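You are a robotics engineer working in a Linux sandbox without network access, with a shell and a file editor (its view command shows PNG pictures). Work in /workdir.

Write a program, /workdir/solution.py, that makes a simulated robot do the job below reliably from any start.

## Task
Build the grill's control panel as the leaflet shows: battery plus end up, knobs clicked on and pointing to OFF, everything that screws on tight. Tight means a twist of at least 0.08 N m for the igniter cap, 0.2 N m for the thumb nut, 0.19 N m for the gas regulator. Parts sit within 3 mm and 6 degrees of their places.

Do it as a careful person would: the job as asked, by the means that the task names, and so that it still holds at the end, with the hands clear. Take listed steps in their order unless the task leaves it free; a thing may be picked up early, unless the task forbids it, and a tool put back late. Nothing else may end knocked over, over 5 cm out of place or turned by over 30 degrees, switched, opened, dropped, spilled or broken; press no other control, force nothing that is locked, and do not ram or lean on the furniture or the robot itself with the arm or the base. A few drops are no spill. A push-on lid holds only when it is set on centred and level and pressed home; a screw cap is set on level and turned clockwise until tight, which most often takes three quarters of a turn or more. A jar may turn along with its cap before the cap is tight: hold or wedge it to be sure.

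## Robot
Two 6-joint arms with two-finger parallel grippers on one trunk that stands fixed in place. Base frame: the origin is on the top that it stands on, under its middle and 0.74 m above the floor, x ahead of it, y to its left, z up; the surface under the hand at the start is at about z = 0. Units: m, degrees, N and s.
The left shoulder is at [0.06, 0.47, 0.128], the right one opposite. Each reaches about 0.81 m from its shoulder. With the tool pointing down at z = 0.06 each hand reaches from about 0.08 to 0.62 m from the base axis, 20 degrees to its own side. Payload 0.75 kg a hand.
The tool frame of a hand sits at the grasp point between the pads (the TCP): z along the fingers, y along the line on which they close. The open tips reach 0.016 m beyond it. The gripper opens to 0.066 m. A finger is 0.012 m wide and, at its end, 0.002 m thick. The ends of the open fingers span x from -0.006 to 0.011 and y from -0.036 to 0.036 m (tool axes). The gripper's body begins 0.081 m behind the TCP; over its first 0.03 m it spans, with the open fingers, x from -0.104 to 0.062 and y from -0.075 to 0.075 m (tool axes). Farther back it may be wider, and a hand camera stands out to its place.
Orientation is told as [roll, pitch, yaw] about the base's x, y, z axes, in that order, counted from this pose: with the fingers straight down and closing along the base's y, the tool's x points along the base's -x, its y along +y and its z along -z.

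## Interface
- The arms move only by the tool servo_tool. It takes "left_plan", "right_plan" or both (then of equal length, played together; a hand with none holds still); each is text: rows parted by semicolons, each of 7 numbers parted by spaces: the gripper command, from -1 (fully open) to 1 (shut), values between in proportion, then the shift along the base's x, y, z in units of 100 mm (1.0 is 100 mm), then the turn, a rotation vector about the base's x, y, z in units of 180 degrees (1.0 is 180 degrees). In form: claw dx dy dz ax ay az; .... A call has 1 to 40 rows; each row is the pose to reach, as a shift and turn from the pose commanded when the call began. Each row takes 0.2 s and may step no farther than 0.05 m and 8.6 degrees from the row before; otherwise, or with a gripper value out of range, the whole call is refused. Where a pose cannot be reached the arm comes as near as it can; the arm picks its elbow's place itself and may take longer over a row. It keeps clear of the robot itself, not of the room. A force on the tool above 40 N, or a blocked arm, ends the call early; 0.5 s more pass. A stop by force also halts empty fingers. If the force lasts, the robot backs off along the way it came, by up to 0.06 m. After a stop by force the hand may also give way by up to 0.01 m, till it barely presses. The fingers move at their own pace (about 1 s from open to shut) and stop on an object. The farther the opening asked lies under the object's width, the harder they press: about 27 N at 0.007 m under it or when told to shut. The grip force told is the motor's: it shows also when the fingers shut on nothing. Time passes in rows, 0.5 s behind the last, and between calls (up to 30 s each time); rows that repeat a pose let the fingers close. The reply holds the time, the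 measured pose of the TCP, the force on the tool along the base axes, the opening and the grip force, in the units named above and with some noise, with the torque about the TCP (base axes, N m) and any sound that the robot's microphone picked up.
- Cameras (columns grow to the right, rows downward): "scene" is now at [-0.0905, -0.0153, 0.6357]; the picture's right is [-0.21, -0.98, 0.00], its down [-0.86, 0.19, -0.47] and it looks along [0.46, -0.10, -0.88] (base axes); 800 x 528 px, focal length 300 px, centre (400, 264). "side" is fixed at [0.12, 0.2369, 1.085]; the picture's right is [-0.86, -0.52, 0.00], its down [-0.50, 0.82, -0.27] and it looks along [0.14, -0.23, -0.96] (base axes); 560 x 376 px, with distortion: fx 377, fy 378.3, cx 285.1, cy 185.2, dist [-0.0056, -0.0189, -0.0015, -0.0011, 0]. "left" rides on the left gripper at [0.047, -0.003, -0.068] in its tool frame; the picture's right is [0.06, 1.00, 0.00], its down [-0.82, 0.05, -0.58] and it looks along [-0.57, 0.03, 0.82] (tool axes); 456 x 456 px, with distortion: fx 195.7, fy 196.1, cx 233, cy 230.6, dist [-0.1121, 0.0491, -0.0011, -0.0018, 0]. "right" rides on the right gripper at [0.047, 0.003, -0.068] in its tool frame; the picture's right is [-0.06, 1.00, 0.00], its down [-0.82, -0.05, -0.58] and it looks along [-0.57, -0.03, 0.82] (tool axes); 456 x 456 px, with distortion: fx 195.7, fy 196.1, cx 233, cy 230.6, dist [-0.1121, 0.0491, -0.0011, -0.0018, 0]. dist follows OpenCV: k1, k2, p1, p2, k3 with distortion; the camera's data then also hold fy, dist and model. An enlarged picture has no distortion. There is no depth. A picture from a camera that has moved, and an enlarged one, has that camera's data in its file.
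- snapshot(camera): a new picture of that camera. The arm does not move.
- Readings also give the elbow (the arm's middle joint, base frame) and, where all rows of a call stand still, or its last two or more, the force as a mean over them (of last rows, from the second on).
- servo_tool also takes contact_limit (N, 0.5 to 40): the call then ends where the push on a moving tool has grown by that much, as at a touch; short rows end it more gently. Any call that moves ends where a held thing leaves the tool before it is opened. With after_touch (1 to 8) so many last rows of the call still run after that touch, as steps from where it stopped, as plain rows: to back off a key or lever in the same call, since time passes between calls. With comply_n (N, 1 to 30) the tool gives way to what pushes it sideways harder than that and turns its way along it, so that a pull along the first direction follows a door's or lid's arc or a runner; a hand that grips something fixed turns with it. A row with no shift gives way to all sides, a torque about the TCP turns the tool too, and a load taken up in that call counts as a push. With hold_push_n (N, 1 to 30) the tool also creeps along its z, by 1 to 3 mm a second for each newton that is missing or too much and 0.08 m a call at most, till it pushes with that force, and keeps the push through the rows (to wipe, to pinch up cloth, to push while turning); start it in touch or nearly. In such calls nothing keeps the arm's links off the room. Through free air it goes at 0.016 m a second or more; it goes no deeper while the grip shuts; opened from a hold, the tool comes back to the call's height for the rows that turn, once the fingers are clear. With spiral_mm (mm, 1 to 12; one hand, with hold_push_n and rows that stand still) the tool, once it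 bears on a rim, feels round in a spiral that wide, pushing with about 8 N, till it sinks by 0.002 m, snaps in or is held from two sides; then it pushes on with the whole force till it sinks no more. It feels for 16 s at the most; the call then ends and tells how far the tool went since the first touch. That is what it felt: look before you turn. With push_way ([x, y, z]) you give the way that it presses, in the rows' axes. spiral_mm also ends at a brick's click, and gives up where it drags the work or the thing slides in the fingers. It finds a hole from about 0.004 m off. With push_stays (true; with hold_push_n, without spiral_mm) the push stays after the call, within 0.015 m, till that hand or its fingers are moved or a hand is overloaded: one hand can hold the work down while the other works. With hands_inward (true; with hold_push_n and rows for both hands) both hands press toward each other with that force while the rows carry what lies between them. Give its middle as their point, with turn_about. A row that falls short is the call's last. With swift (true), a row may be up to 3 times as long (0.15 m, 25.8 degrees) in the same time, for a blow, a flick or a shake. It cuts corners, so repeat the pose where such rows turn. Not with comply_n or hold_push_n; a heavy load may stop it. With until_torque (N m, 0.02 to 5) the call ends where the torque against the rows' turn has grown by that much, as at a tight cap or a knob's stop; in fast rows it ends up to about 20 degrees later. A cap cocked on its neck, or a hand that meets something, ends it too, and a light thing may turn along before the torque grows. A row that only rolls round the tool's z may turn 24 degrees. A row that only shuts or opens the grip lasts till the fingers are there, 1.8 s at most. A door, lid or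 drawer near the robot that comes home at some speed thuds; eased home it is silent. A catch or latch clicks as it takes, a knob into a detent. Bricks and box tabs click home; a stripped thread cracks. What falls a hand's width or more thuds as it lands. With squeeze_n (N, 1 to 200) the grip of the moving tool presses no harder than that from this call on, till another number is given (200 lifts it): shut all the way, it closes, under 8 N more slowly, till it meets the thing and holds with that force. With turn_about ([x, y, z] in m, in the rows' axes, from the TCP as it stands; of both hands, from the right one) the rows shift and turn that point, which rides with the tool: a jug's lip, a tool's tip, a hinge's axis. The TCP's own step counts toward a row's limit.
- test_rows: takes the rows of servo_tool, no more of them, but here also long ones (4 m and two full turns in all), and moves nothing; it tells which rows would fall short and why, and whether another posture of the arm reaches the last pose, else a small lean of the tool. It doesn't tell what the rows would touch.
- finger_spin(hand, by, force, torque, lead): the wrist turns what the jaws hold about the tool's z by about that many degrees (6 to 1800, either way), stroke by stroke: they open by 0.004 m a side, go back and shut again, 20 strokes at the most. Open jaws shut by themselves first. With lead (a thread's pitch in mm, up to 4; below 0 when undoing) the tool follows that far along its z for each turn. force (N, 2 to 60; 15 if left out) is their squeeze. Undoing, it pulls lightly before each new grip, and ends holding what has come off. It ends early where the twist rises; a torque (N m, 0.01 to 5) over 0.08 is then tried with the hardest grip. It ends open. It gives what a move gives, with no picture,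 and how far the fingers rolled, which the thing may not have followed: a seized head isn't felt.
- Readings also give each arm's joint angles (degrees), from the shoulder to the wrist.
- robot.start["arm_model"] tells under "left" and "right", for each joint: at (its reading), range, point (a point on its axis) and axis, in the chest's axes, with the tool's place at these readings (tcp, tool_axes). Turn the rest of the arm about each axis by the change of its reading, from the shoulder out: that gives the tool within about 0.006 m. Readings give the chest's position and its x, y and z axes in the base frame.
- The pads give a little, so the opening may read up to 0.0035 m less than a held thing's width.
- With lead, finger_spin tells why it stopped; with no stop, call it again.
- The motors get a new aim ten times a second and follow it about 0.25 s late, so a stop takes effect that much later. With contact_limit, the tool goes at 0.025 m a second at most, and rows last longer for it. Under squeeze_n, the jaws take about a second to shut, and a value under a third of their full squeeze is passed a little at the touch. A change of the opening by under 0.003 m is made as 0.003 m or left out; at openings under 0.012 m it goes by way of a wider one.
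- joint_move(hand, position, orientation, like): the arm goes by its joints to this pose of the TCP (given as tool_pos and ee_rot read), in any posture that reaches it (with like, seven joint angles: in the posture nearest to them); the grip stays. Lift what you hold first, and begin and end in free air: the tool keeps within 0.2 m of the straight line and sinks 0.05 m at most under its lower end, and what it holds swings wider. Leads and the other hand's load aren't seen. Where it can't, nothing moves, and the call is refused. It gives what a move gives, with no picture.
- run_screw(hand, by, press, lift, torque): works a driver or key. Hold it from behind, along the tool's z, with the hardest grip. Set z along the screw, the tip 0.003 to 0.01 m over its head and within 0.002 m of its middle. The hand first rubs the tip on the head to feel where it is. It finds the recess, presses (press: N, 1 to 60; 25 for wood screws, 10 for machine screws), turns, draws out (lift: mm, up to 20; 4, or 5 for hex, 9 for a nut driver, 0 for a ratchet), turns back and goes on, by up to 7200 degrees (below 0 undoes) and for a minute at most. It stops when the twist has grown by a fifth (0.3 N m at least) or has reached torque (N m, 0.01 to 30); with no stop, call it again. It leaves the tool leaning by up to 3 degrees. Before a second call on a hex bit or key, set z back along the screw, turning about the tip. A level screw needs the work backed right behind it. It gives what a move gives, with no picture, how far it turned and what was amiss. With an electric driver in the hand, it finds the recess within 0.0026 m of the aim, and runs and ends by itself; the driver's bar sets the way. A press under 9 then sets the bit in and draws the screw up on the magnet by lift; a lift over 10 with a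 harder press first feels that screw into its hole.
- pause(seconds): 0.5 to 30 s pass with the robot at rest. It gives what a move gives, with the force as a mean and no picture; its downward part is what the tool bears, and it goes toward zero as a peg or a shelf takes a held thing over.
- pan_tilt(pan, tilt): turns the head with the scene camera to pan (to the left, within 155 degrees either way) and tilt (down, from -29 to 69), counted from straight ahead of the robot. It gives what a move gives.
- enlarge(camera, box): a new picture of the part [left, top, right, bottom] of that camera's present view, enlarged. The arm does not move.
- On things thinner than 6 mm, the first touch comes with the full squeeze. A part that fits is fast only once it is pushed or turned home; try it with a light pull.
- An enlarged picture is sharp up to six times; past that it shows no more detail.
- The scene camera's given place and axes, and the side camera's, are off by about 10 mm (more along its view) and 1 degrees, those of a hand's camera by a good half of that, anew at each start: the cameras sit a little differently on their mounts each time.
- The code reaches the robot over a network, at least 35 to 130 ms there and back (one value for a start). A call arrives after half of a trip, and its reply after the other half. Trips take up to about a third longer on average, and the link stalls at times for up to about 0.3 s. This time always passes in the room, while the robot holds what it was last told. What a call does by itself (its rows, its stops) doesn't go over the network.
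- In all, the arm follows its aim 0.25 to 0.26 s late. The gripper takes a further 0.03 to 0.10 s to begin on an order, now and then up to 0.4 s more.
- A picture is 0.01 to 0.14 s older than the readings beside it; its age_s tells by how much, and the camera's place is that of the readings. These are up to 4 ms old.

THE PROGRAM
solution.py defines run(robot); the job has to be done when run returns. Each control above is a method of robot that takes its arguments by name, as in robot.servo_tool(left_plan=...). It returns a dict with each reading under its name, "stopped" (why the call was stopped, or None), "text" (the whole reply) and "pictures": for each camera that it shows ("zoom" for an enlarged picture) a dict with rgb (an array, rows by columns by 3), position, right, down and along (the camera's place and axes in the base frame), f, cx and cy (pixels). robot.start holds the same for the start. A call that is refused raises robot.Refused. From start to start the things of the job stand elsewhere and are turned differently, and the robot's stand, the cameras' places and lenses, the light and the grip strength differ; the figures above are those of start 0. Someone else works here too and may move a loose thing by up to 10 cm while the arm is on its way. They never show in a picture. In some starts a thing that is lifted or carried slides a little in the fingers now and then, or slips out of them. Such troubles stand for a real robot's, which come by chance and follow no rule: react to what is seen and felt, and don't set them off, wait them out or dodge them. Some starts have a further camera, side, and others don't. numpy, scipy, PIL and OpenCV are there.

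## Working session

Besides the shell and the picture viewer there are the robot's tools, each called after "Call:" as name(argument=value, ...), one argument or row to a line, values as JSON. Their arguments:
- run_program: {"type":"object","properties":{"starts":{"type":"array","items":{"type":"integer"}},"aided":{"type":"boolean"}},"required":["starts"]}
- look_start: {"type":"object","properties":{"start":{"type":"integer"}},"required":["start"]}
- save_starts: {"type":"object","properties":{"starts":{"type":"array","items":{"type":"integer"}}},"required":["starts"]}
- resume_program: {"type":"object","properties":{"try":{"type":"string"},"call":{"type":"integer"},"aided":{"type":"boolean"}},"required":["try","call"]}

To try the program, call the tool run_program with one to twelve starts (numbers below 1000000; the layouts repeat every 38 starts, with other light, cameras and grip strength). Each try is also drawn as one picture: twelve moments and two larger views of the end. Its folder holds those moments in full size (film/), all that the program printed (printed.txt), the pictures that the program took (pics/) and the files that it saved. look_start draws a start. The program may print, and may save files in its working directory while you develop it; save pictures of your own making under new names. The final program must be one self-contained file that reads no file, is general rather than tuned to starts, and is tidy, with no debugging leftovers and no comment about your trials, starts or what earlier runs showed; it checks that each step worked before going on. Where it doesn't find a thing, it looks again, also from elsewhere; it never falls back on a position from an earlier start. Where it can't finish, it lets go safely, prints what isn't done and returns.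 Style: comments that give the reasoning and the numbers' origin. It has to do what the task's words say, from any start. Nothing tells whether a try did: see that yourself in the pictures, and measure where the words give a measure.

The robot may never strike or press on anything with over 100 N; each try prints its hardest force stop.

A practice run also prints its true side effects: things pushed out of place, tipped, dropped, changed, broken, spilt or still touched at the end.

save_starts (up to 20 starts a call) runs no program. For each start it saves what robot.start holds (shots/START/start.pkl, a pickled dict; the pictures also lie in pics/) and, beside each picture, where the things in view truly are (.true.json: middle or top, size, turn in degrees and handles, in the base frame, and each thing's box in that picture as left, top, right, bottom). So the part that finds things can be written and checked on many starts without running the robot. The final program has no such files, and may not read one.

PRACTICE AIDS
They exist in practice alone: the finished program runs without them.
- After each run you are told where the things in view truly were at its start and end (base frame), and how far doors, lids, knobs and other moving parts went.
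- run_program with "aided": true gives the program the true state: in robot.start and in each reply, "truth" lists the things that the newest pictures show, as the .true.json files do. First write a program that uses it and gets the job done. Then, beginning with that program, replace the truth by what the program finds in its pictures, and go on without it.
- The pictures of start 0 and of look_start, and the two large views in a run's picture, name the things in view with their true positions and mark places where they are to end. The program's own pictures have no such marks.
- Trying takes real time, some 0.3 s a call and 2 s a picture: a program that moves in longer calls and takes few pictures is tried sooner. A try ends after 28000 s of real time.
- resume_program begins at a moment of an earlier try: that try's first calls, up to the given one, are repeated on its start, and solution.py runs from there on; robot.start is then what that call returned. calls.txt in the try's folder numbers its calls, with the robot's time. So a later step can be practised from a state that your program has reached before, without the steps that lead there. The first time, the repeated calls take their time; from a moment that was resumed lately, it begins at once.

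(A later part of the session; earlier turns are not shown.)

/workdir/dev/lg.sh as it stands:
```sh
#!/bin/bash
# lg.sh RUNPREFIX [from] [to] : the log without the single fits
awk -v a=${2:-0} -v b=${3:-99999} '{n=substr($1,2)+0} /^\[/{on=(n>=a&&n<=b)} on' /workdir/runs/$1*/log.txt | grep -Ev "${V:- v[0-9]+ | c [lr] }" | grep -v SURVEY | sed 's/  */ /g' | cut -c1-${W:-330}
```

```bash
cd /workdir; for s in 2 4 6 8 9 10 11 12; do echo "== $s"; V="XXXX" W=220 dev/lg.sh 037_start$s | grep -E "inspected|SETBACK|MOUNTED" | grep -B1 -E "SETBACK" | grep -v -E "^--|MOUNTED" | cut -c1-170; done
```

```text
== 2
[205] inspected [ 0.2 0.1 4.8 -0.4 0.9 -0.1] misfit 1.0
[205] SETBACK the valve does not sit in its place TRUE [66.9 8.2 51. ] foot 20 yaw 0 tilt 0
[860] inspected [-1. 0.1 4.5 0. 0.2 -0.9] misfit 0.91
[860] SETBACK the knob does not sit in its place TRUE [ 4. 0.1 81. ] foot 68 yaw 0 tilt 0
[910] inspected [-0.4 0.3 4.4 -0.2 0.5 -1. ] misfit 1.16
[910] SETBACK the knob does not sit in its place TRUE [ 4. 0.1 81. ] foot 68 yaw 0 tilt 0
[1043] inspected [ 0.1 -0.1 5.5 0.3 0.1 0. ] misfit 0.36
[1043] SETBACK the battery does not sit in its place TRUE [132. 0.3 55. ] foot 30 yaw -10 tilt 0
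== 4
[127] SETBACK the valve does not show in its seat TRUE [-65. 7. 54.] foot 21 yaw -1 tilt 19
[206] SETBACK the left arm fell short: stopped in row 6 (left hand): the force on the tool passed its limit at 42 N (the readings are from after the stop); the commanded 
[334] SETBACK the valve has turned in the fingers TRUE [-49. 12. 83.] foot 48 yaw -2 tilt 21
[466] SETBACK the left arm fell short: stopped in row 6 (left hand): the force on the tool passed its limit at 40 N (the readings are from after the stop); the commanded 
[596] SETBACK the valve does not show in the fingers TRUE [-56. 1. 54.] foot 20 yaw 0 tilt 14
[727] SETBACK the left arm fell short: stopped in row 4 (left hand): the force on the tool passed its limit at 41 N (the readings are from after the stop); the commanded 
[901] SETBACK the left arm fell short: stopped in row 8 (left hand): the held thing left the tool; the commanded pose is now the measured one TRUE [68. 6. 51.] foot 20 ya
[1064] SETBACK the thumb nut is not where it was TRUE [-217. -103. 8.] foot 0 yaw 14 tilt 0
[1202] SETBACK the right arm fell short: stopped in row 4 (right hand): the held thing left the tool; the commanded pose is now the measured one TRUE [ 360. -219. 8.] foo
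[1646] SETBACK the right arm fell short: stopped in row 3 (right hand): the force on the tool passed its limit at 40 N (the readings are from after the stop); the command
[1813] SETBACK the left arm fell short: out of reach 
[1853] SETBACK the left arm fell short: out of reach 
== 6
[232] inspected [-2.4 0.6 3. 0.1 -0.4 -4.3] misfit 4.36
[232] SETBACK the igniter does not sit in its place TRUE [132. 1. 46.] foot 20 yaw 0 tilt 0
== 8
[156] inspected [-0.5 -0.6 4.5 -0.4 -0.1 0.4] misfit 0.55
[156] SETBACK the valve does not sit in its place TRUE [65.8 6.3 51. ] foot 20 yaw 0 tilt 0
[500] SETBACK the thumb nut cannot be brought to its seat TRUE [ 466.5 -136.9 8. ] foot 0 yaw 164 tilt 0
[932] inspected [-0. 0. 4.6 0.1 0.1 0. ] misfit 0.12
[932] SETBACK the battery does not sit in its place TRUE [132. -0.7 55. ] foot 30 yaw 121 tilt 0
[973] SETBACK the right arm fell short: stopped in row 5 (right hand): the force on the tool passed its limit at 41 N (the readings are from after the stop); the commande
[1030] inspected [-0. 0. 5.7 -0. -0. 0. ] misfit 0.06
[1030] SETBACK the battery does not sit in its place TRUE [132. -0.7 55. ] foot 30 yaw -90 tilt 0
[1078] inspected [-0. 0.1 4.1 -0. 0. 0. ] misfit 0.05
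[1078] SETBACK the battery does not sit in its place TRUE [132. -0.7 55. ] foot 30 yaw 59 tilt 0
[1124] inspected [ 0.1 -0. 5.5 -0.1 0.1 -0. ] misfit 0.12
[1124] SETBACK the battery does not sit in its place TRUE [132. -0.7 55. ] foot 30 yaw -150 tilt 0
[1169] inspected [-0.3 -0.1 5. 0. -0.1 -0. ] misfit 0.13
[1169] SETBACK the battery does not sit in its place TRUE [131. -0.7 55. ] foot 30 yaw 0 tilt 0
== 9
[173] inspected [ 0.9 -0.4 5.6 0. 0.9 0.2] misfit 0.92
[173] SETBACK the valve does not sit in its place TRUE [67.1 6.8 51. ] foot 20 yaw -1 tilt 0
[551] SETBACK the thumb nut cannot be brought to its seat TRUE [ 61.9 -61.1 8. ] foot 0 yaw -123 tilt 0
== 10
[186] inspected [ 0.6 -0.5 4.8 -0.4 0.3 -0.5] misfit 0.71
[186] SETBACK the valve does not sit in its place TRUE [ 6. 7. 51.] foot 20 yaw 0 tilt 0
[433] SETBACK no hand can take the panel TRUE [133. 0. 46.] foot 20 yaw 1 tilt 0
[482] SETBACK no hand can take the panel TRUE [133. 0. 46.] foot 20 yaw 1 tilt 0
[531] SETBACK no hand can take the panel TRUE [133. 0. 46.] foot 20 yaw 1 tilt 0
[579] SETBACK no hand can take the panel TRUE [133. 0. 46.] foot 20 yaw 1 tilt 0
[627] SETBACK no hand can take the panel TRUE [133. 0. 46.] foot 20 yaw 1 tilt 0
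[678] SETBACK no hand can take the panel TRUE [133. 0. 46.] foot 20 yaw 1 tilt 0
[726] SETBACK no hand can take the panel TRUE [133. 0. 46.] foot 20 yaw 1 tilt 0
[775] SETBACK no hand can take the panel TRUE [133. 0. 46.] foot 20 yaw 1 tilt 0
== 11
[662] SETBACK the left arm stopped: stopped in row 5 (left hand): the held thing left the tool; the commanded pose is now the measured one TRUE [278. -72. 7.] foot 0 yaw 
[897] inspected [-0.2 -0.1 6.9 -0.1 0.1 0.6] misfit 0.63
[897] SETBACK the knob does not sit in its place TRUE [67. 0. 86.] foot 73 yaw 1 tilt 0
[954] inspected [-0.2 0.2 6.7 -0.2 0.2 -0.3] misfit 0.34
[954] SETBACK the knob does not sit in its place TRUE [67. 0. 86.] foot 73 yaw 0 tilt 0
[1039] inspected [-0. -0. 4.8 -0. 0. -0. ] misfit 0.05
[1039] SETBACK the battery does not sit in its place TRUE [134. 0. 55.] foot 30 yaw 166 tilt 0
[1088] SETBACK the battery does not show in the fingers TRUE [134. 0. 55.] foot 30 yaw 163 tilt 0
[1136] SETBACK the fingers did not close on the battery as expected TRUE [134. 0. 55.] foot 30 yaw 163 tilt 0
[1198] inspected [-0.1 -0. 5. -0. 0. -0. ] misfit 0.05
[1198] SETBACK the battery does not sit in its place TRUE [134. 0. 55.] foot 30 yaw 103 tilt 0
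== 12
[151] SETBACK the valve does not show in its seat TRUE [ 4.3 12.6 51. ] foot 17 yaw 0 tilt 13
[248] SETBACK the left arm fell short: stopped in row 7 (left hand): the arm was blocked; the commanded pose is now the measured one TRUE [ 11.7 -13.3 80. ] foot 46 yaw 0
[317] SETBACK the valve has turned in the fingers TRUE [ 4.2 1.6 54. ] foot 20 yaw 0 tilt 14
[423] SETBACK the left arm fell short: stopped in row 8 (left hand): the arm was blocked; the commanded pose is now the measured one TRUE [ 4.7 6.5 51. ] foot 20 yaw 1 ti
[523] SETBACK the valve has turned in the fingers TRUE [ 5.1 0.5 55. ] foot 20 yaw 0 tilt 15
[625] SETBACK the left arm fell short: stopped in row 7 (left hand): the arm was blocked; the commanded pose is now the measured one TRUE [ 5.2 1.5 54. ] foot 20 yaw 0 ti
[633] SETBACK the valve is not where it was TRUE [-263.9 120.2 31. ] foot 0 yaw 17 tilt 0
[730] SETBACK the left arm fell short: stopped in row 8 (left hand): the arm was blocked; the commanded pose is now the measured one TRUE [ 4.6 5.5 52. ] foot 20 yaw 0 ti
[738] SETBACK the valve is not where it was TRUE [-273.6 95.1 18. ] foot 0 yaw -14 tilt 90
```

```bash
cd /workdir; V="XXXX" W=200 dev/lg.sh 037_start4 108 128; V="XXXX" W=200 dev/lg.sh 037_start12 136 152;  V=" c [lr] " W=200 dev/lg.sh 037_start9 170 173; V=" c [lr] " W=200 dev/lg.sh 037_start8 930 932; V=" c [lr] " W=200 dev/lg.sh 037_start2 858 860
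```

```text
[108] c l 1 at [430.3 563.8 32.9] cmd-read [ 2.3 -0.2 -1.7 -0.7 -0.1 -0. ] F [-1.3 0.3 3.9] w 23.1 el 108.9
[109] c l 5 at [428.5 563.1 39.4] cmd-read [ 8.1 1.5 11.7 -0.1 -1.8 -0. ] F [ 0.5 -0.1 -6.1] w 23.1 el 108.7
[110] v6 sight_held sup 0.91 260 moved [ 0. 0. 0.1 -0. -0. -0.1]
[110] v7 sight_held sup 0.92 262 moved [17.1 0.1 4.3 -0.1 47.8 -0. ]
[110] held True [ 0.3 0. 0.2 -0. 0. -0.1] w 23.1 true-est [-3.6 2.8 2.5] 0
[110] picked w 23.1 F 32.8 hold-nominal [ 0.3 0. 0.2 -0. 0. -0.1]
[110] ALIGN [-57. -0. 20.] q [-49.7 10.4 111.8 0. 57.7 -48.6]
[111] c l 18 at [334.1 196.1 137.7] cmd-read [ 2.6 -2. -2.4 -0.1 0.2 -0.2] F [0.7 0.1 2.7] w 23.1 el 97.4
[112] v8 sight_held sup 0.95 262 moved [ 0.4 0.1 -0.5 -0.1 -0.1 0.3]
[112] v9 sight_held sup 0.96 262 moved [17.3 0.1 3.9 -0.2 47.7 0.1]
[112] held True [ 0.7 0.1 -0.3 -0.1 -0.1 0.2] w 23.1 true-est [1.4 2.7 1.4] 0
[113] v10 sight_work sup 0.83 1150 moved [-0.1 -0. 0. 0. -0.1 0. ]
[114] c l 8 at [300.4 196. 71.6] cmd-read [ 2.1 -2.2 -1.6 0.1 0.4 -0. ] F [ 0.6 -1.4 3. ] w 23.1 el 110.3
[115] v11 sight_held sup 0.88 262 moved [-0.1 -0.1 0.1 0.1 0.1 -0.3]
[115] v12 sight_held sup 0.96 262 moved [16.7 -0. 3.9 0.1 47.8 -0.1]
[115] held True [ 0.6 0. -0.1 -0. -0. -0.1] w 23.1 true-est [0.9 1.5 2. ] 0
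[116] c l 5 at [299.1 195.2 66.4] cmd-read [ 1.7 -2.2 -1. -0.1 0.3 -0.2] F [0.1 0.7 1.8] w 23.1 el 110.4
[116] hover [-0.2 -0.4 15.4 0.1 0.2 0. ]
[116] aligned [-0.2 -0.4 15.4 0.1 0.2 0. ] hold-nominal [ 0.6 0. -0.1 -0. -0. -0.1] TRUE [-56. 8. 65.] foot 34 yaw 0 tilt 0
[117] c l 6 at [299.4 194.5 61.9] cmd-read [ 1.8 -0.8 -8.5 0.3 0.2 -0.2] F [-3.6 3.4 20.8] w 23.1 el 111.1
[117] lowered 10.89 [ 0.3 -1.3 10.9 -0.3 -0. 0.1] F [-3.6 3.4 20.8]
[118] c l 8 at [298.6 195.8 68.4] cmd-read [ 5. -4.6 9.9 -1. -0.7 0. ] F [-0.2 0.3 -6. ] w 23.1 el 110.6
[119] c l 5 at [299.4 196.1 66.1] cmd-read [ 2.7 -2.2 -0.4 -0.1 0. 0.1] F [-1.5 1.4 0.8] w 23.1 el 110.5
[120] c l 2 at [299.4 196.1 66. ] cmd-read [ 2.7 -2.2 -0.3 -0.1 0. 0.1] F [-1.8 1.3 0.8] w 23.1 el 110.5
[121] ! servo_tool {'hold_push_n': 10, 'push_way': [-0.285, 0.336, -0.898], 'spiral_mm': 3} {'the left tool went since the first touch': '[-0.0002, 0.0008, -0.0001]'}
[121] c l 5 at [296.9 197.1 51.9] cmd-read [ 5.2 -3.2 13.8 2.7 1.4 0.4] F [ 10. -20.9 3.9] w 23.1 el 114.8
[121] pushed z 52.99 F [ 10. -20.9 3.9]
[122] c l 4 at [297.2 196.7 51.7] cmd-read [ 6.2 -4.7 7.1 3.5 2.1 0.5] F [-1. -7.5 14.8] w 23.1 el 112.8
[122] lowered 0.65 [-0.4 0.7 0.6 -0.4 -0.5 -0.1] F [-1. -7.5 14.8]
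[123] c l 2 at [297.2 196.7 51.7] cmd-read [ 5.5 -3.8 11.8 2.9 1.6 0.5] F [ 2.9 -12.7 8. ] w 23.1 el 112.7
[124] c l 1 at [296.1 201.9 48.6] cmd-read [ 6.6 -9. 14.9 1.9 1.3 0.4] F [ 3.9 -11.1 4.3] w 34.7 el 113.3
[125] c l 7 at [295. 216.5 95.3] cmd-read [ 7.6 -23.5 28.8 -0.8 -0.7 0. ] F [ 0.2 -0.9 -4.5] w 33.2 el 109.9
[126] v13 sight_work sup 0.77 1030 moved [-0.6 1.2 -0.1 0. 0. 0. ]
[127] v14 inspect sup 0.42 251 moved [ 0.1 -0.7 2.6 0.2 -0.2 2.6]
[127] v15 inspect sup 0.42 256 moved [-0.5 -0.3 -0.7 0.1 -0.2 1.7]
[127] v16 inspect sup 0.29 251 moved [-0.5 0.1 -3.2 -0. -0.1 -0.7]
[127] v17 inspect sup 0.42 255 moved [-0. 0.1 -0.7 2.1 -1.8 1.2]
[127] v18 inspect sup 0.35 250 moved [-0.3 0.1 -2.5 -0.6 1.9 -1.7]
[127] SETBACK the valve does not show in its seat TRUE [-65. 7. 54.] foot 21 yaw -1 tilt 19
[127] RECOVER
[128] c l 11 at [314.2 519.4 259.4] cmd-read [ 3.5 -19.4 25. 0.4 -0.9 0.3] F [ 0.6 -0.2 -4.4] w 33.2 el 102.8
[136] v26 sight_held sup 0.93 285 moved [ 0. -0.1 -0.1 0. -0.1 0. ]
[136] v27 sight_held sup 0.93 284 moved [15.5 -0.1 4.5 0.1 47.4 0. ]
[136] held True [-0.7 -0.1 -1.1 0.3 -0.2 0.1] w 21.3 true-est [ 0.9 -0.5 1.6] 0
[137] c l 9 at [328.9 23.1 61. ] cmd-read [ 1.8 -2.3 -0.1 -0.2 -1.8 -0. ] F [ 2.2 -3.9 1.2] w 21.3 el 64.0
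[138] c l 10 at [328.6 24.3 61.7] cmd-read [ 2.7 -3.9 4.5 -0.7 -2. -0.2] F [-0.9 2. -3.3] w 21.3 el 64.2
[139] c l 10 at [329.2 21.1 71. ] cmd-read [ 2.4 -2.7 -0.2 -0.5 -1.8 0.3] F [-1.3 2.9 0.1] w 21.3 el 63.1
[140] c l 6 at [330.1 22.3 67.2] cmd-read [ 2.4 -1.9 -3.8 0. -1.4 -0. ] F [ 2.1 -1.1 1.9] w 21.3 el 63.8
[140] hover [ 0.7 -0.5 17. -0.2 -0.3 0.5]
[140] aligned [ 0.7 -0.5 17. -0.2 -0.3 0.5] hold-nominal [-0.7 -0.1 -1.1 0.3 -0.2 0.1] TRUE [ 6.8 7.3 67. ] foot 36 yaw 0 tilt 0
[141] c l 6 at [329.4 22.2 61.6] cmd-read [ 2. -1.9 -10.1 0.2 -1.4 -0.1] F [ 0.9 -1.2 14.5] w 21.3 el 64.4
[141] lowered 11.33 [-0.2 -0.6 11.3 -0.2 0.1 -0.1] F [ 0.9 -1.2 14.5]
[142] c l 8 at [329.5 22.3 69. ] cmd-read [ 2.9 -4.4 10.5 -1.4 -2.6 0.1] F [-0.6 1.6 -4.1] w 21.3 el 62.9
[143] c l 4 at [330.4 22.9 62.8] cmd-read [ 1.3 -3.5 10.6 -1.2 -2.2 -0.2] F [ 6.8 -10.7 -1.5] w 21.3 el 64.2
[144] c l 2 at [330.4 23. 62.9] cmd-read [ 1.3 -3.6 10.5 -1.2 -2.2 -0.3] F [ 5.4 -8.1 -2.1] w 21.3 el 64.2
[145] ! servo_tool {'hold_push_n': 10, 'push_way': [-0.135, 0.229, -0.964], 'spiral_mm': 3} {'the left tool went since the first touch': '[0.0009, 0.0004, -0.0002]'}
[145] c l 5 at [329.5 25.5 51.3] cmd-read [ 2.2 -6.1 22.1 2.4 -1. 2. ] F [-4.4 -3.5 5. ] w 21.3 el 71.4
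[145] pushed z 52.4 F [-4.4 -3.5 5. ]
[146] c l 5 at [330.2 24.4 50.8] cmd-read [ 2. -7.2 12.8 2.6 -0.9 1.8] F [-8.5 1.7 15.4] w 21.3 el 65.2
[146] lowered 0.54 [-0. 1.1 0.5 0.4 0.1 0.1] F [-8.5 1.7 15.4]
[147] c l 2 at [330.2 24.5 50.8] cmd-read [ 0.8 -4.7 14.4 3. -0.5 1.7] F [-6.8 -0.3 14.3] w 21.3 el 65.0
[148] c l 1 at [334.9 29.3 47.1] cmd-read [-3.9 -9.5 18.1 2.1 -0.7 1.1] F [-3.8 -2.1 11.6] w 31.9 el 64.9
[149] c l 7 at [346.3 45.1 86.7] cmd-read [-15. -26.7 48.1 -1.9 -2. -0.8] F [ 1.7 -2.7 -4.5] w 31.2 el 60.0
[150] v28 sight_work sup 0.79 1322 moved [ 0.5 -0.7 0.2 -0.2 0.6 -0. ]
[151] v29 inspect sup 0.35 207 moved [0.2 0.1 1.1 0.1 0.2 4.5]
[151] v30 inspect sup 0.33 225 moved [ 0.2 0.5 -2.6 -0.3 -0.1 -4.3]
[151] v31 inspect sup 0.25 251 moved [ 0.4 -0.1 -0.2 -0. 0. -3.7]
[151] v32 inspect sup 0.33 227 moved [ 0.2 0.4 -1. -1.1 0.7 -4.3]
[151] v33 inspect sup 0.29 244 moved [ 0.2 0.5 -1. 3.9 0. 2. ]
[151] SETBACK the valve does not show in its seat TRUE [ 4.3 12.6 51. ] foot 17 yaw 0 tilt 13
[151] RECOVER
[152] c l 16 at [314.2 513.5 260.8] cmd-read [-19.4 -23. 30.4 0.7 -0.3 0. ] F [6.3 1.8 3.1] w 31.2 el 102.7
[170] ! servo_tool {} {'stops so far': '1, the hardest at 40 N'}
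[171] ! servo_tool {} {'stops so far': '1, the hardest at 40 N'}
[172] v43 sight_work sup 0.72 1049 moved [-0. -0.5 -2.6 -0.5 0.5 -0. ]
[173] v44 inspect sup 0.83 326 moved [-0.1 -0.4 3.2 0.3 -0.2 0.7]
[173] v45 inspect sup 0.88 327 moved [-0.3 -0.7 -0.2 0.8 -0. 0.2]
[173] v46 inspect sup 0.91 327 moved [-0.3 -0.9 -4.4 0.9 -0. 0.2]
[173] v47 inspect sup 0.87 329 moved [-0.3 -0.6 1.2 1.1 -0. -0.2]
[173] v48 inspect sup 0.89 330 moved [-0.3 -0.8 -3.9 1.3 -0. -0.1]
[173] inspected [ 0.9 -0.4 5.6 0. 0.9 0.2] misfit 0.92
[173] SETBACK the valve does not sit in its place TRUE [67.1 6.8 51. ] foot 20 yaw -1 tilt 0
[173] RECOVER
[931] v266 sight_work sup 0.73 745 moved [-3.2 1.8 -1.3 0.1 0.2 0.3]
[932] v267 inspect sup 0.45 76 moved [-0.2 -0.3 -0.8 0.1 -0.1 -0. ]
[932] v268 inspect sup 0.92 88 moved [-0. -0.1 -0.3 0. -0. -0. ]
[932] v269 inspect sup 0.59 94 moved [-0.1 -0.2 -2.4 0.1 -0.1 -0. ]
[932] v270 inspect sup 0.93 88 moved [ 0. 0. 0.6 0.1 -0.1 -0. ]
[932] v271 inspect sup 0.44 86 moved [ 0. -0.2 -4.9 -0.1 0.3 0. ]
[932] inspected [-0. 0. 4.6 0.1 0.1 0. ] misfit 0.12
[932] SETBACK the battery does not sit in its place TRUE [132. -0.7 55. ] foot 30 yaw 121 tilt 0
[932] RECOVER
[859] v224 sight_work sup 0.83 1353 moved [-3.4 -4.8 -3. -0.1 0.4 -0.4]
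[860] v225 inspect sup 0.44 174 moved [ 0.1 0.4 1.2 -0.1 0. 7.9]
[860] v226 inspect sup 0.85 214 moved [ 0.1 1. -0.5 0.2 -0. -0.9]
[860] v227 inspect sup 0.52 215 moved [ 0. 2. -1.2 0. -0.1 -6.6]
[860] v228 inspect sup 0.84 214 moved [ 0.1 1. -0. 1.1 -0.3 -0.4]
[860] v229 inspect sup 0.58 217 moved [-0.3 2.5 -0.3 3.7 2.1 -2.2]
[860] inspected [-1. 0.1 4.5 0. 0.2 -0.9] misfit 0.91
[860] SETBACK the knob does not sit in its place TRUE [ 4. 0.1 81. ] foot 68 yaw 0 tilt 0
[860] RECOVER
```

```bash
cd /workdir; for s in 2 6 8 9; do echo "== $s"; V=" v[0-9]+ |stops so far" W=150 dev/lg.sh 037_start$s | grep -B2 -A3 "pushed" | grep -v pushed | cut -c1-140 | head -42; done; grep -c . runs/037_start2/log.txt
```

```text
== 2
[401] ! servo_tool {'hold_push_n': 10, 'push_way': [-0.113, 0.192, -0.975], 'spiral_mm': 3} (left hand): it sank and bears again, or is held
[401] c l 5 at [322.8 22.5 87.7] cmd-read [ 3. -5.3 16.8 1.6 -0.3 -0.2] F [ 0.9 -0.9 1.1] w 23.4 el 69.8
[402] c l 5 at [322.8 21.7 87.6] cmd-read [ 3.8 -5.8 7.6 2.2 0.3 0.1] F [-6.9 10.2 4.6] w 23.4 el 65.8
[402] lowered 0.57 [-0.3 0.1 6.6 -0.2 -0.2 -0.1] F [-6.9 10.2 4.6]
[403] c l 14 at [322.9 22.1 86.9] cmd-read [ 3.7 -6.2 8.3 -3.5 -1.6 -0.3] F [-5.7 10.6 4.9] w 23.4 el 66.2
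--
[822] ! servo_tool {'hold_push_n': 10, 'push_way': [-0.103, -0.172, -0.98], 'spiral_mm': 3} (right hand): it sank and bears again, or is hel
[822] c r 5 at [322.7 -28.3 93.3] cmd-read [ 1.7 2.3 22.8 5.6 4.2 -166.3] F [-1.3 -2.1 -0.2] w 32.2 el 69.5
[823] c r 5 at [323.3 -26.5 93.3] cmd-read [ 1.7 1.9 13.4 3.2 -0.8 -166.4] F [ -6.9 -10.2 5.6] w 32.2 el 67.0
[823] lowered 0.9 [ 0.3 1.2 2.9 0.5 -0.4 0. ] F [ -6.9 -10.2 5.6]
[824] c r 2 at [323.5 -26.1 93.4] cmd-read [ 1.7 1.8 17.7 3.5 -0.4 -166.4] F [1.2 3.5 8.5] w 32.2 el 66.6
[825] c r 5 at [323.2 -26. 93.1] cmd-read [ 2. 1.7 18. 4.4 2.3 -166.2] F [-0.2 -0.4 20.7] w 32.2 el 69.2
[826] c r 2 at [323.3 -26. 93.1] cmd-read [ 1.9 1.7 18. 4.4 2.3 -166.2] F [ 0.3 -0.8 20.3] w 32.2 el 69.2
[827] c r 1 at [322.9 -27.6 78.7] cmd-read [ 2.3 3.3 32.4 3.7 0.2 -166.3] F [1.1 0.3 3.7] w 43.4 el 69.4
[828] c r 5 at [321.5 -30.1 90.5] cmd-read [ 4. 6.1 51.2 3.9 -0.6 -166.3] F [ 1. 1.2 -4.7] w 43.0 el 67.5
--
[855] ! servo_tool {'hold_push_n': 20, 'push_way': [-0.156, -0.227, -0.961]} {'heard': 'snap'}
[855] c r 5 at [322.4 -89.4 92.9] cmd-read [ 2.4 3.7 31.1 3.7 0. -166.3] F [ 0.7 -0.9 24.1] w 32.2 el 86.0
[856] c r 2 at [322.5 -89.4 92.8] cmd-read [ 2.3 3.7 31.2 3.7 0.2 -166.2] F [ 0.1 -0.1 23.6] w 32.2 el 86.0
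[857] c r 1 at [320.7 -91.1 81. ] cmd-read [ 4.1 5.4 43. 3.1 -1.6 -166. ] F [ 0.1 1.2 11. ] w 43.0 el 86.7
[858] c r 4 at [317.5 -94.6 90.3] cmd-read [ 7.7 9.4 63.1 2.8 -2.4 -166.6] F [-0.1 0.7 -5.4] w 43.4 el 85.7
--
[904] c r 2 at [321.9 -90.1 91.1] cmd-read [ 6.1 5.4 47.4 1.4 -1.2 -166.6] F [-1.4 0.3 4.8] w 32.2 el 84.9
[905] c r 5 at [321.9 -90.2 90.7] cmd-read [ 6.1 5.5 47.8 2.8 1.2 -166.5] F [ 2.1 1.9 22.9] w 32.2 el 86.9
[906] c r 2 at [322. -90.2 90.7] cmd-read [ 6. 5.5 47.8 2.8 1.2 -166.5] F [ 1.2 1.2 22.9] w 32.2 el 86.9
[907] c r 1 at [320.3 -94.2 75.7] cmd-read [ 7.7 9.5 62.8 1.7 -1.2 -166.6] F [1. 1.9 3.1] w 43.4 el 87.8
[908] c r 4 at [318.8 -97.8 88.5] cmd-read [ 9.8 13.6 79.4 1.8 -2.3 -166.3] F [-0.1 0.1 -4.5] w 43.4 el 86.2
--
[953] c r 2 at [322.1 -91.8 93.4] cmd-read [ 8.9 11.1 74.7 4.1 1.7 -166.5] F [6.3 9.1 0.7] w 32.2 el 85.7
[954] c r 5 at [321. -92.5 93. ] cmd-read [ 10. 11.8 75.1 6. 5.9 -166.3] F [ 2.7 4.3 18.1] w 32.2 el 89.3
[955] c r 2 at [321. -92.5 93. ] cmd-read [ 10. 11.8 75.1 6. 5.9 -166.3] F [ 3.2 3.2 18. ] w 32.2 el 89.3
[956] c r 1 at [319.1 -96.2 80.9] cmd-read [ 11.9 15.5 87.2 5. 3.5 -166.5] F [-0.4 0. 4.3] w 43.4 el 90.0
[957] c r 4 at [317.5 -98.9 93.6] cmd-read [ 14.1 18.6 103.8 5. 2.5 -166.5] F [-0.3 0.7 -4.8] w 43.4 el 88.2
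--
[985] ! servo_tool {'hold_push_n': 10, 'push_way': [-0.181, -0.21, -0.961], 'spiral_mm': 3} {'the right tool went since the first touch': '[
[985] c r 5 at [ 321.2 -142.8 106.5] cmd-read [ 14.3 12.6 91.6 -4.5 -0.1 -164.1] F [-2.8 -8.2 10.2] w 13.6 el 92.4
[986] c r 6 at [ 323.3 -141.8 105.8] cmd-read [ 13.9 12.6 76.8 -8.6 -0.3 -163.6] F [ -8.2 -14.8 26.2] w 13.6 el 91.5
[986] lowered 14.11 [ 1.6 1.2 16.1 0.7 -0.7 -0.4] F [ -8.2 -14.8 26.2]
[987] c r 8 at [ 318.2 -143.1 106.4] cmd-read [ 21.4 8.7 102.4 -9.3 -1. -164.7] F [-4.9 -4.5 -1.8] w 13.6 el 91.1
--
[990] ! servo_tool {'hold_push_n': 10, 'push_way': [-0.18, -0.211, -0.961], 'spiral_mm': 3} {'the right tool went since the first touch': '[
[990] c r 5 at [ 320.9 -144.8 105.8] cmd-read [ 23.7 4.4 100.3 -6.6 0.7 -164. ] F [ 6.2 8.1 12.2] w 13.6 el 92.9
== 6
[703] ! servo_tool {'hold_push_n': 20, 'push_way': [-0.075, -0.161, -0.984]} {'heard': 'snap'}
[703] c r 5 at [290.8 51.9 90.5] cmd-read [ 2. 0.2 2.6 1.8 2.4 -22.3] F [-0.7 -0.4 18.9] w 32.1 el 49.2
[704] c r 2 at [290.7 52.1 90.4] cmd-read [ 2.1 -0. 2.7 1.8 2.4 -22.3] F [ 0. -2.1 18. ] w 32.1 el 49.2
[705] c r 1 at [290.9 50.5 78.5] cmd-read [ 1.9 1.6 14.6 2.8 1.7 -22.2] F [2.3 5.3 8.1] w 43.2 el 49.4
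[706] c r 5 at [289.9 48.1 90.3] cmd-read [ 3.3 3.8 34.7 4.6 1.1 -22.4] F [-0.8 -3.3 -3. ] w 43.2 el 47.0
--
[733] ! servo_tool {'hold_push_n': 20, 'push_way': [-0.092, -0.173, -0.981]} {'heard': 'snap'}
[733] c r 5 at [295.4 -8.9 96.6] cmd-read [ 5.5 3.7 25.8 -0.3 1.3 -22.7] F [ 0.3 2.9 19.2] w 12.9 el 64.8
[734] c r 2 at [295.5 -8.8 96.6] cmd-read [ 5.4 3.6 25.8 -0.3 1.3 -22.7] F [ 1.7 2.3 19.1] w 12.9 el 64.9
[735] c r 1 at [294.2 -8.4 89.1] cmd-read [ 6.7 3.2 33.3 0.1 1.2 -22.9] F [-0.5 0.3 9.7] w 24.0 el 65.4
[736] c r 5 at [293.9 -11.8 102.3] cmd-read [ 7.4 6.6 50.9 2.2 0.1 -22.9] F [-1.2 -4. -3.4] w 24.0 el 62.8
--
[764] ! servo_tool {'hold_push_n': 20, 'push_way': [-0.223, -0.26, -0.939]} {'heard': 'snap'}
[764] c r 5 at [285.5 -76.6 87.2] cmd-read [ 6.7 5.1 39.8 0.2 12.1 -18.8] F [ 0. -2.1 21.4] w 32.1 el 111.3
[765] c r 2 at [285.3 -76.6 86.9] cmd-read [ 6.9 5.1 40.1 0.1 12. -18.7] F [-0.6 -2.3 20.5] w 32.1 el 111.3
[766] c r 1 at [283.1 -80.6 75.7] cmd-read [ 9.1 9.1 51.3 1.4 11.4 -19.5] F [-0.1 -0.1 8.1] w 43.2 el 112.0
[767] c r 4 at [281.1 -85.1 86.3] cmd-read [ 12.6 14.1 69.7 3.4 9.9 -19.6] F [ 0.4 1.6 -5.4] w 43.2 el 110.9
--
[796] ! servo_tool {'hold_push_n': 10, 'push_way': [-0.043, 0.092, -0.995], 'spiral_mm': 3} {'the left tool went since the first touch': '[-
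[796] c l 5 at [ 290.9 -122.6 122.5] cmd-read [ 4.7 -3. 3.6 0.2 -29.2 -72.6] F [ 3.9 -11.4 12.2] w 12.3 el 39.4
[797] c l 7 at [ 291.5 -126.7 121.1] cmd-read [ 5.3 -0.7 -13.4 0.3 -27.1 -72.2] F [-2.7 7. 14.6] w 12.3 el 34.6
[797] lowered 37.19 [ 0.3 -3.8 37.2 -1. -0.4 -1.1] F [-2.7 7. 14.6]
[798] c l 7 at [ 291.3 -123.2 121.9] cmd-read [ 5.3 -4.1 6. -1.3 -26.8 -72.3] F [-3.8 7.3 3.3] w 12.3 el 31.9
--
[801] ! servo_tool {'hold_push_n': 10, 'push_way': [-0.047, 0.101, -0.994], 'spiral_mm': 3} {'the left tool went since the first touch': '[0
[801] c l 5 at [ 292.4 -122.8 118.3] cmd-read [ 4.6 -5.9 28.6 0.2 -29.8 -72.5] F [ 1.1 -2.3 14.1] w 12.3 el 40.5
[802] c l 7 at [ 292. -128.7 116.9] cmd-read [ 6.1 -1.9 11.5 0.8 -27.5 -72.4] F [-4.3 10. 16. ] w 12.3 el 35.9
[802] lowered 33.09 [-0.3 -5.9 33.1 -1.5 -0.7 -0.7] F [-4.3 10. 16. ]
[803] c l 2 at [ 292. -129.9 116.2] cmd-read [ 5. -3.2 18.4 0.6 -28.5 -72.3] F [-4.5 8. 14.9] w 12.3 el 35.9
--
[816] ! servo_tool {'hold_push_n': 10, 'push_way': [-0.063, 0.127, -0.99], 'spiral_mm': 3} (left hand): it sank and bears again, or is held 
[816] c l 5 at [ 292.4 -128.9 82.7] cmd-read [ 6.5 -6.7 76.9 -0.6 -37. -67.1] F [-4.1 6.9 -0.2] w 12.3 el 53.2
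[817] c l 6 at [ 292.9 -131.4 83.6] cmd-read [ 6.6 -6.9 63.9 -0.4 -33.5 -68.7] F [-7.1 17.5 6.3] w 12.3 el 47.5
[817] lowered 2.3 [-0.4 -0.6 2.3 -0.4 0. -0.1] F [-7.1 17.5 6.3]
[818] c l 2 at [ 292.9 -131.4 83.6] cmd-read [ 6.2 -6.9 68.8 -0.9 -33.6 -68.7] F [-1.8 5.7 5.7] w 12.3 el 47.2
--
[852] ! servo_tool {'hold_push_n': 10, 'push_way': [-0.188, -0.268, -0.945], 'spiral_mm': 3} (right hand): it sank and bears again, or is he
[852] c r 5 at [ 292.3 -138.8 89.1] cmd-read [ 11. 16.4 69.9 1.5 0.8 -22.4] F [-0.9 -0.7 1. ] w 27.3 el 101.5
[853] c r 4 at [ 293.4 -137.2 89.3] cmd-read [ 11.1 16.3 63.1 0.3 0.5 -22.2] F [-4.3 -6.1 7.3] w 27.3 el 99.5
[853] lowered 0.28 [ 0.4 1. 3.3 0.4 -0.3 -0.2] F [-4.3 -6.1 7.3]
[854] c r 3 at [ 293.4 -136.8 89.3] cmd-read [ 11.1 15.9 63.1 0.9 0.7 -22.5] F [-3.5 -4.1 7. ] w 27.3 el 99.3
== 8
[838] ! servo_tool {'hold_push_n': 20, 'push_way': [-0.107, -0.168, -0.98]} {'heard': 'snap'}
[838] c r 5 at [343.6 -14.6 94.4] cmd-read [ 11.1 9.9 9.4 0.5 0.1 -14.1] F [-0.6 -0.4 19.1] w 32.2 el 61.4
[839] c r 2 at [343.5 -14.5 94.4] cmd-read [ 11.2 9.8 9.4 0.4 0.1 -14.1] F [ 0.8 0.2 18.8] w 32.2 el 61.5
[840] c r 1 at [343.3 -15.3 94.5] cmd-read [ 11.4 10.6 9.3 0.7 0.1 -14.1] F [2.3 3.1 0.8] w 43.0 el 61.4
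[841] c r 5 at [341.8 -16.7 102.1] cmd-read [ 12.9 12. 32.8 2.3 -1. -14.2] F [-4.4 -4.7 -2.5] w 43.0 el 59.6
--
[868] ! servo_tool {'hold_push_n': 20, 'push_way': [-0.146, -0.202, -0.968]} {'heard': 'snap'}
[868] c r 5 at [343.9 -73. 94.2] cmd-read [ 13.1 12.3 24.3 1. 1.8 -13.8] F [-1. -1.2 21.2] w 13.4 el 78.3
[869] c r 2 at [344. -73. 94.2] cmd-read [ 13. 12.3 24.3 1. 1.8 -13.8] F [ 0. -1.7 20.7] w 13.4 el 78.4
[870] c r 1 at [344.2 -73. 94.4] cmd-read [ 12.8 12.3 24.1 0.9 2. -13.8] F [1.3 2.3 2.7] w 24.3 el 78.5
[871] c r 5 at [341.7 -75.8 99.8] cmd-read [ 15.3 15.5 48.7 3. 0.4 -13.9] F [-1.4 -2.5 -3.5] w 24.3 el 77.1
--
[897] ! servo_tool {'hold_push_n': 20, 'push_way': [-0.196, -0.231, -0.953]} {'heard': 'snap'}
[897] c r 5 at [ 343. -135.1 94.3] cmd-read [ 15.8 15. 41.2 0.9 2.1 -13.8] F [ 0. -0.3 23.1] w 13.4 el 93.7
[898] c r 2 at [ 343. -135.1 94.3] cmd-read [ 15.8 15. 41.2 0.9 2.1 -13.8] F [ 0.6 0.1 22.6] w 13.4 el 93.7
[899] c r 1 at [ 343.1 -134.9 94.6] cmd-read [ 15.7 14.8 40.9 0.8 2.2 -13.8] F [0.9 2.8 1.2] w 24.3 el 93.8
[900] c r 4 at [ 338.9 -139.8 97.9] cmd-read [ 20. 20.4 66.6 2.9 0.2 -13.7] F [ 0.1 -0.9 -3.1] w 24.3 el 93.1
--
[926] ! servo_tool {'hold_push_n': 10, 'push_way': [-0.2, -0.193, -0.961], 'spiral_mm': 3} {'the right tool went since the first touch': '[0
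[926] c r 5 at [ 338.5 -199.8 87.9] cmd-read [ 18.9 23.9 95.8 -0.4 2.2 -13. ] F [-5.3 -6.1 15.6] w 12.3 el 104.8
[927] c r 4 at [ 340. -197.5 87.6] cmd-read [ 19. 23.4 88.8 -1. 2.3 -13.1] F [-10.4 -11.2 21.7] w 12.5 el 104.0
[927] lowered 0.68 [ 1.4 2.1 0.7 0.3 -0.2 0.4] F [-10.4 -11.2 21.7]
[928] c r 2 at [ 340.1 -197.3 87.5] cmd-read [ 17.7 22.6 90.8 -1. 2.3 -13.4] F [-8.9 -9.4 19.8] w 12.3 el 103.8
== 9
[139] ! servo_tool {'hold_push_n': 10, 'push_way': [-0.165, 0.226, -0.96], 'spiral_mm': 3} {'the left tool went since the first touch': '[-0
[139] c l 5 at [355.1 63.3 50.9] cmd-read [ 3.5 -3.9 22.8 0.9 0.6 -0.3] F [ 8.6 4.7 11.5] w 21.5 el 76.2
[140] c l 5 at [355.9 62.2 50.1] cmd-read [ 4.2 -4.1 14.1 0.7 1.1 -1. ] F [-1. 15.7 19.4] w 21.5 el 71.7
[140] lowered 0.24 [-0.3 0.4 0.2 0.5 -0.1 0.6] F [-1. 15.7 19.4]
[141] c l 2 at [355.9 62.2 50.1] cmd-read [ 2.5 -2.2 15.4 1.5 1.2 -0.5] F [ 7.5 5. 19. ] w 21.1 el 71.7
--
[837] c l 2 at [359.2 125.7 111.3] cmd-read [ 4.9 -1.2 26.7 -6.6 1.8 -37.5] F [ 8.2 -9.3 -0.3] w 13.5 el 77.6
[838] c l 5 at [358.8 127.2 95.6] cmd-read [ 5.3 -2.7 42.4 -4.8 2.2 -37.6] F [-4.1 4.2 -0.1] w 13.5 el 81.9
[839] c l 4 at [359.4 125.8 95.5] cmd-read [ 5.4 -2.7 34.8 -4.2 3.9 -37.1] F [-6.4 6.5 6.3] w 13.5 el 80.2
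[839] lowered 0.06 [ 0.4 -0.9 2.1 -0.6 -0.4 -0.3] F [-6.4 6.5 6.3]
[840] c l 2 at [359.6 125.6 95.6] cmd-read [ 5.5 -3.1 38.8 -4.8 3.3 -37.4] F [-1.1 0.8 3.9] w 13.5 el 80.0
[841] c l 5 at [359. 126.2 95.1] cmd-read [ 6.1 -3.7 39.3 -3.3 4.1 -37.7] F [-1. 0.1 23.3] w 13.5 el 82.2
[842] c l 2 at [359.1 126.3 95.1] cmd-read [ 6. -3.8 39.3 -3.3 4.1 -37.7] F [-0.6 1.3 22.3] w 13.5 el 82.2
[843] c l 1 at [358.9 126.1 95.6] cmd-read [ 6.2 -3.6 38.8 -3.2 4. -37.7] F [-2.2 2.2 -1.4] w 24.4 el 82.1
[844] c l 4 at [355.9 128.7 99.6] cmd-read [ 9.6 -6.2 64.2 -5.1 2.5 -37. ] F [-3.2 3. -3.2] w 24.4 el 81.0
--
[869] c r 2 at [354.4 55.8 92.8] cmd-read [ 1.9 0.5 -5.3 -2.4 -34.3 132.5] F [ 0.6 -0.6 5.4] w 32.3 el 44.7
[870] c r 5 at [354.3 56. 91.2] cmd-read [ 2. 0.3 -3.7 -4.2 -35.7 132.1] F [ 1.3 2.2 18.5] w 32.3 el 48.9
[871] c r 2 at [354.3 56.2 91.1] cmd-read [ 2. 0.1 -3.6 -4.2 -35.9 132.1] F [ 2.5 1.5 17.8] w 32.3 el 48.9
[872] c r 1 at [352.9 54.6 78.7] cmd-read [ 3.4 1.7 8.8 -3.3 -34.7 132.2] F [ 3.7 5.9 10.5] w 42.9 el 49.5
[873] c r 5 at [351.4 52.5 92.9] cmd-read [ 5.3 3.6 27.2 -2.5 -34.9 131.9] F [-3.9 -6. -3.6] w 43.2 el 46.6
--
[898] c r 2 at [356.1 -4.6 94.1] cmd-read [ 6.1 2.8 18.9 -1.9 -11.4 136.3] F [-0.3 0.9 1.3] w 32.3 el 54.8
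[899] c r 5 at [355.9 -4.7 93. ] cmd-read [ 6.3 2.9 20. -4.4 -13.1 136. ] F [ 1.4 3.7 17.6] w 32.3 el 58.9
[900] c r 2 at [355.4 -4.7 92.5] cmd-read [ 6.8 2.9 20.5 -4.2 -13.2 136. ] F [-1. -1.3 15.2] w 32.3 el 59.0
[901] c r 5 at [355.6 -3.9 91.5] cmd-read [ 6.6 2.1 21.5 -5.6 -14.3 135.7] F [ 1.7 2.7 27. ] w 32.3 el 61.0
[902] c r 2 at [355.6 -4. 91.5] cmd-read [ 6.6 2.2 21.5 -5.7 -14.3 135.6] F [ 1.4 2.5 26.8] w 32.3 el 61.2
[903] c r 1 at [354.1 -6.1 80. ] cmd-read [ 8.1 4.3 33. -4.3 -13.5 136. ] F [1.7 2.3 2.7] w 39.9 el 61.8
[904] c r 5 at [353.3 -6.1 96.9] cmd-read [ 9.4 4.3 47.5 -4.1 -14. 135.7] F [ 1.3 1.9 -3.7] w 42.6 el 58.7
1458
```

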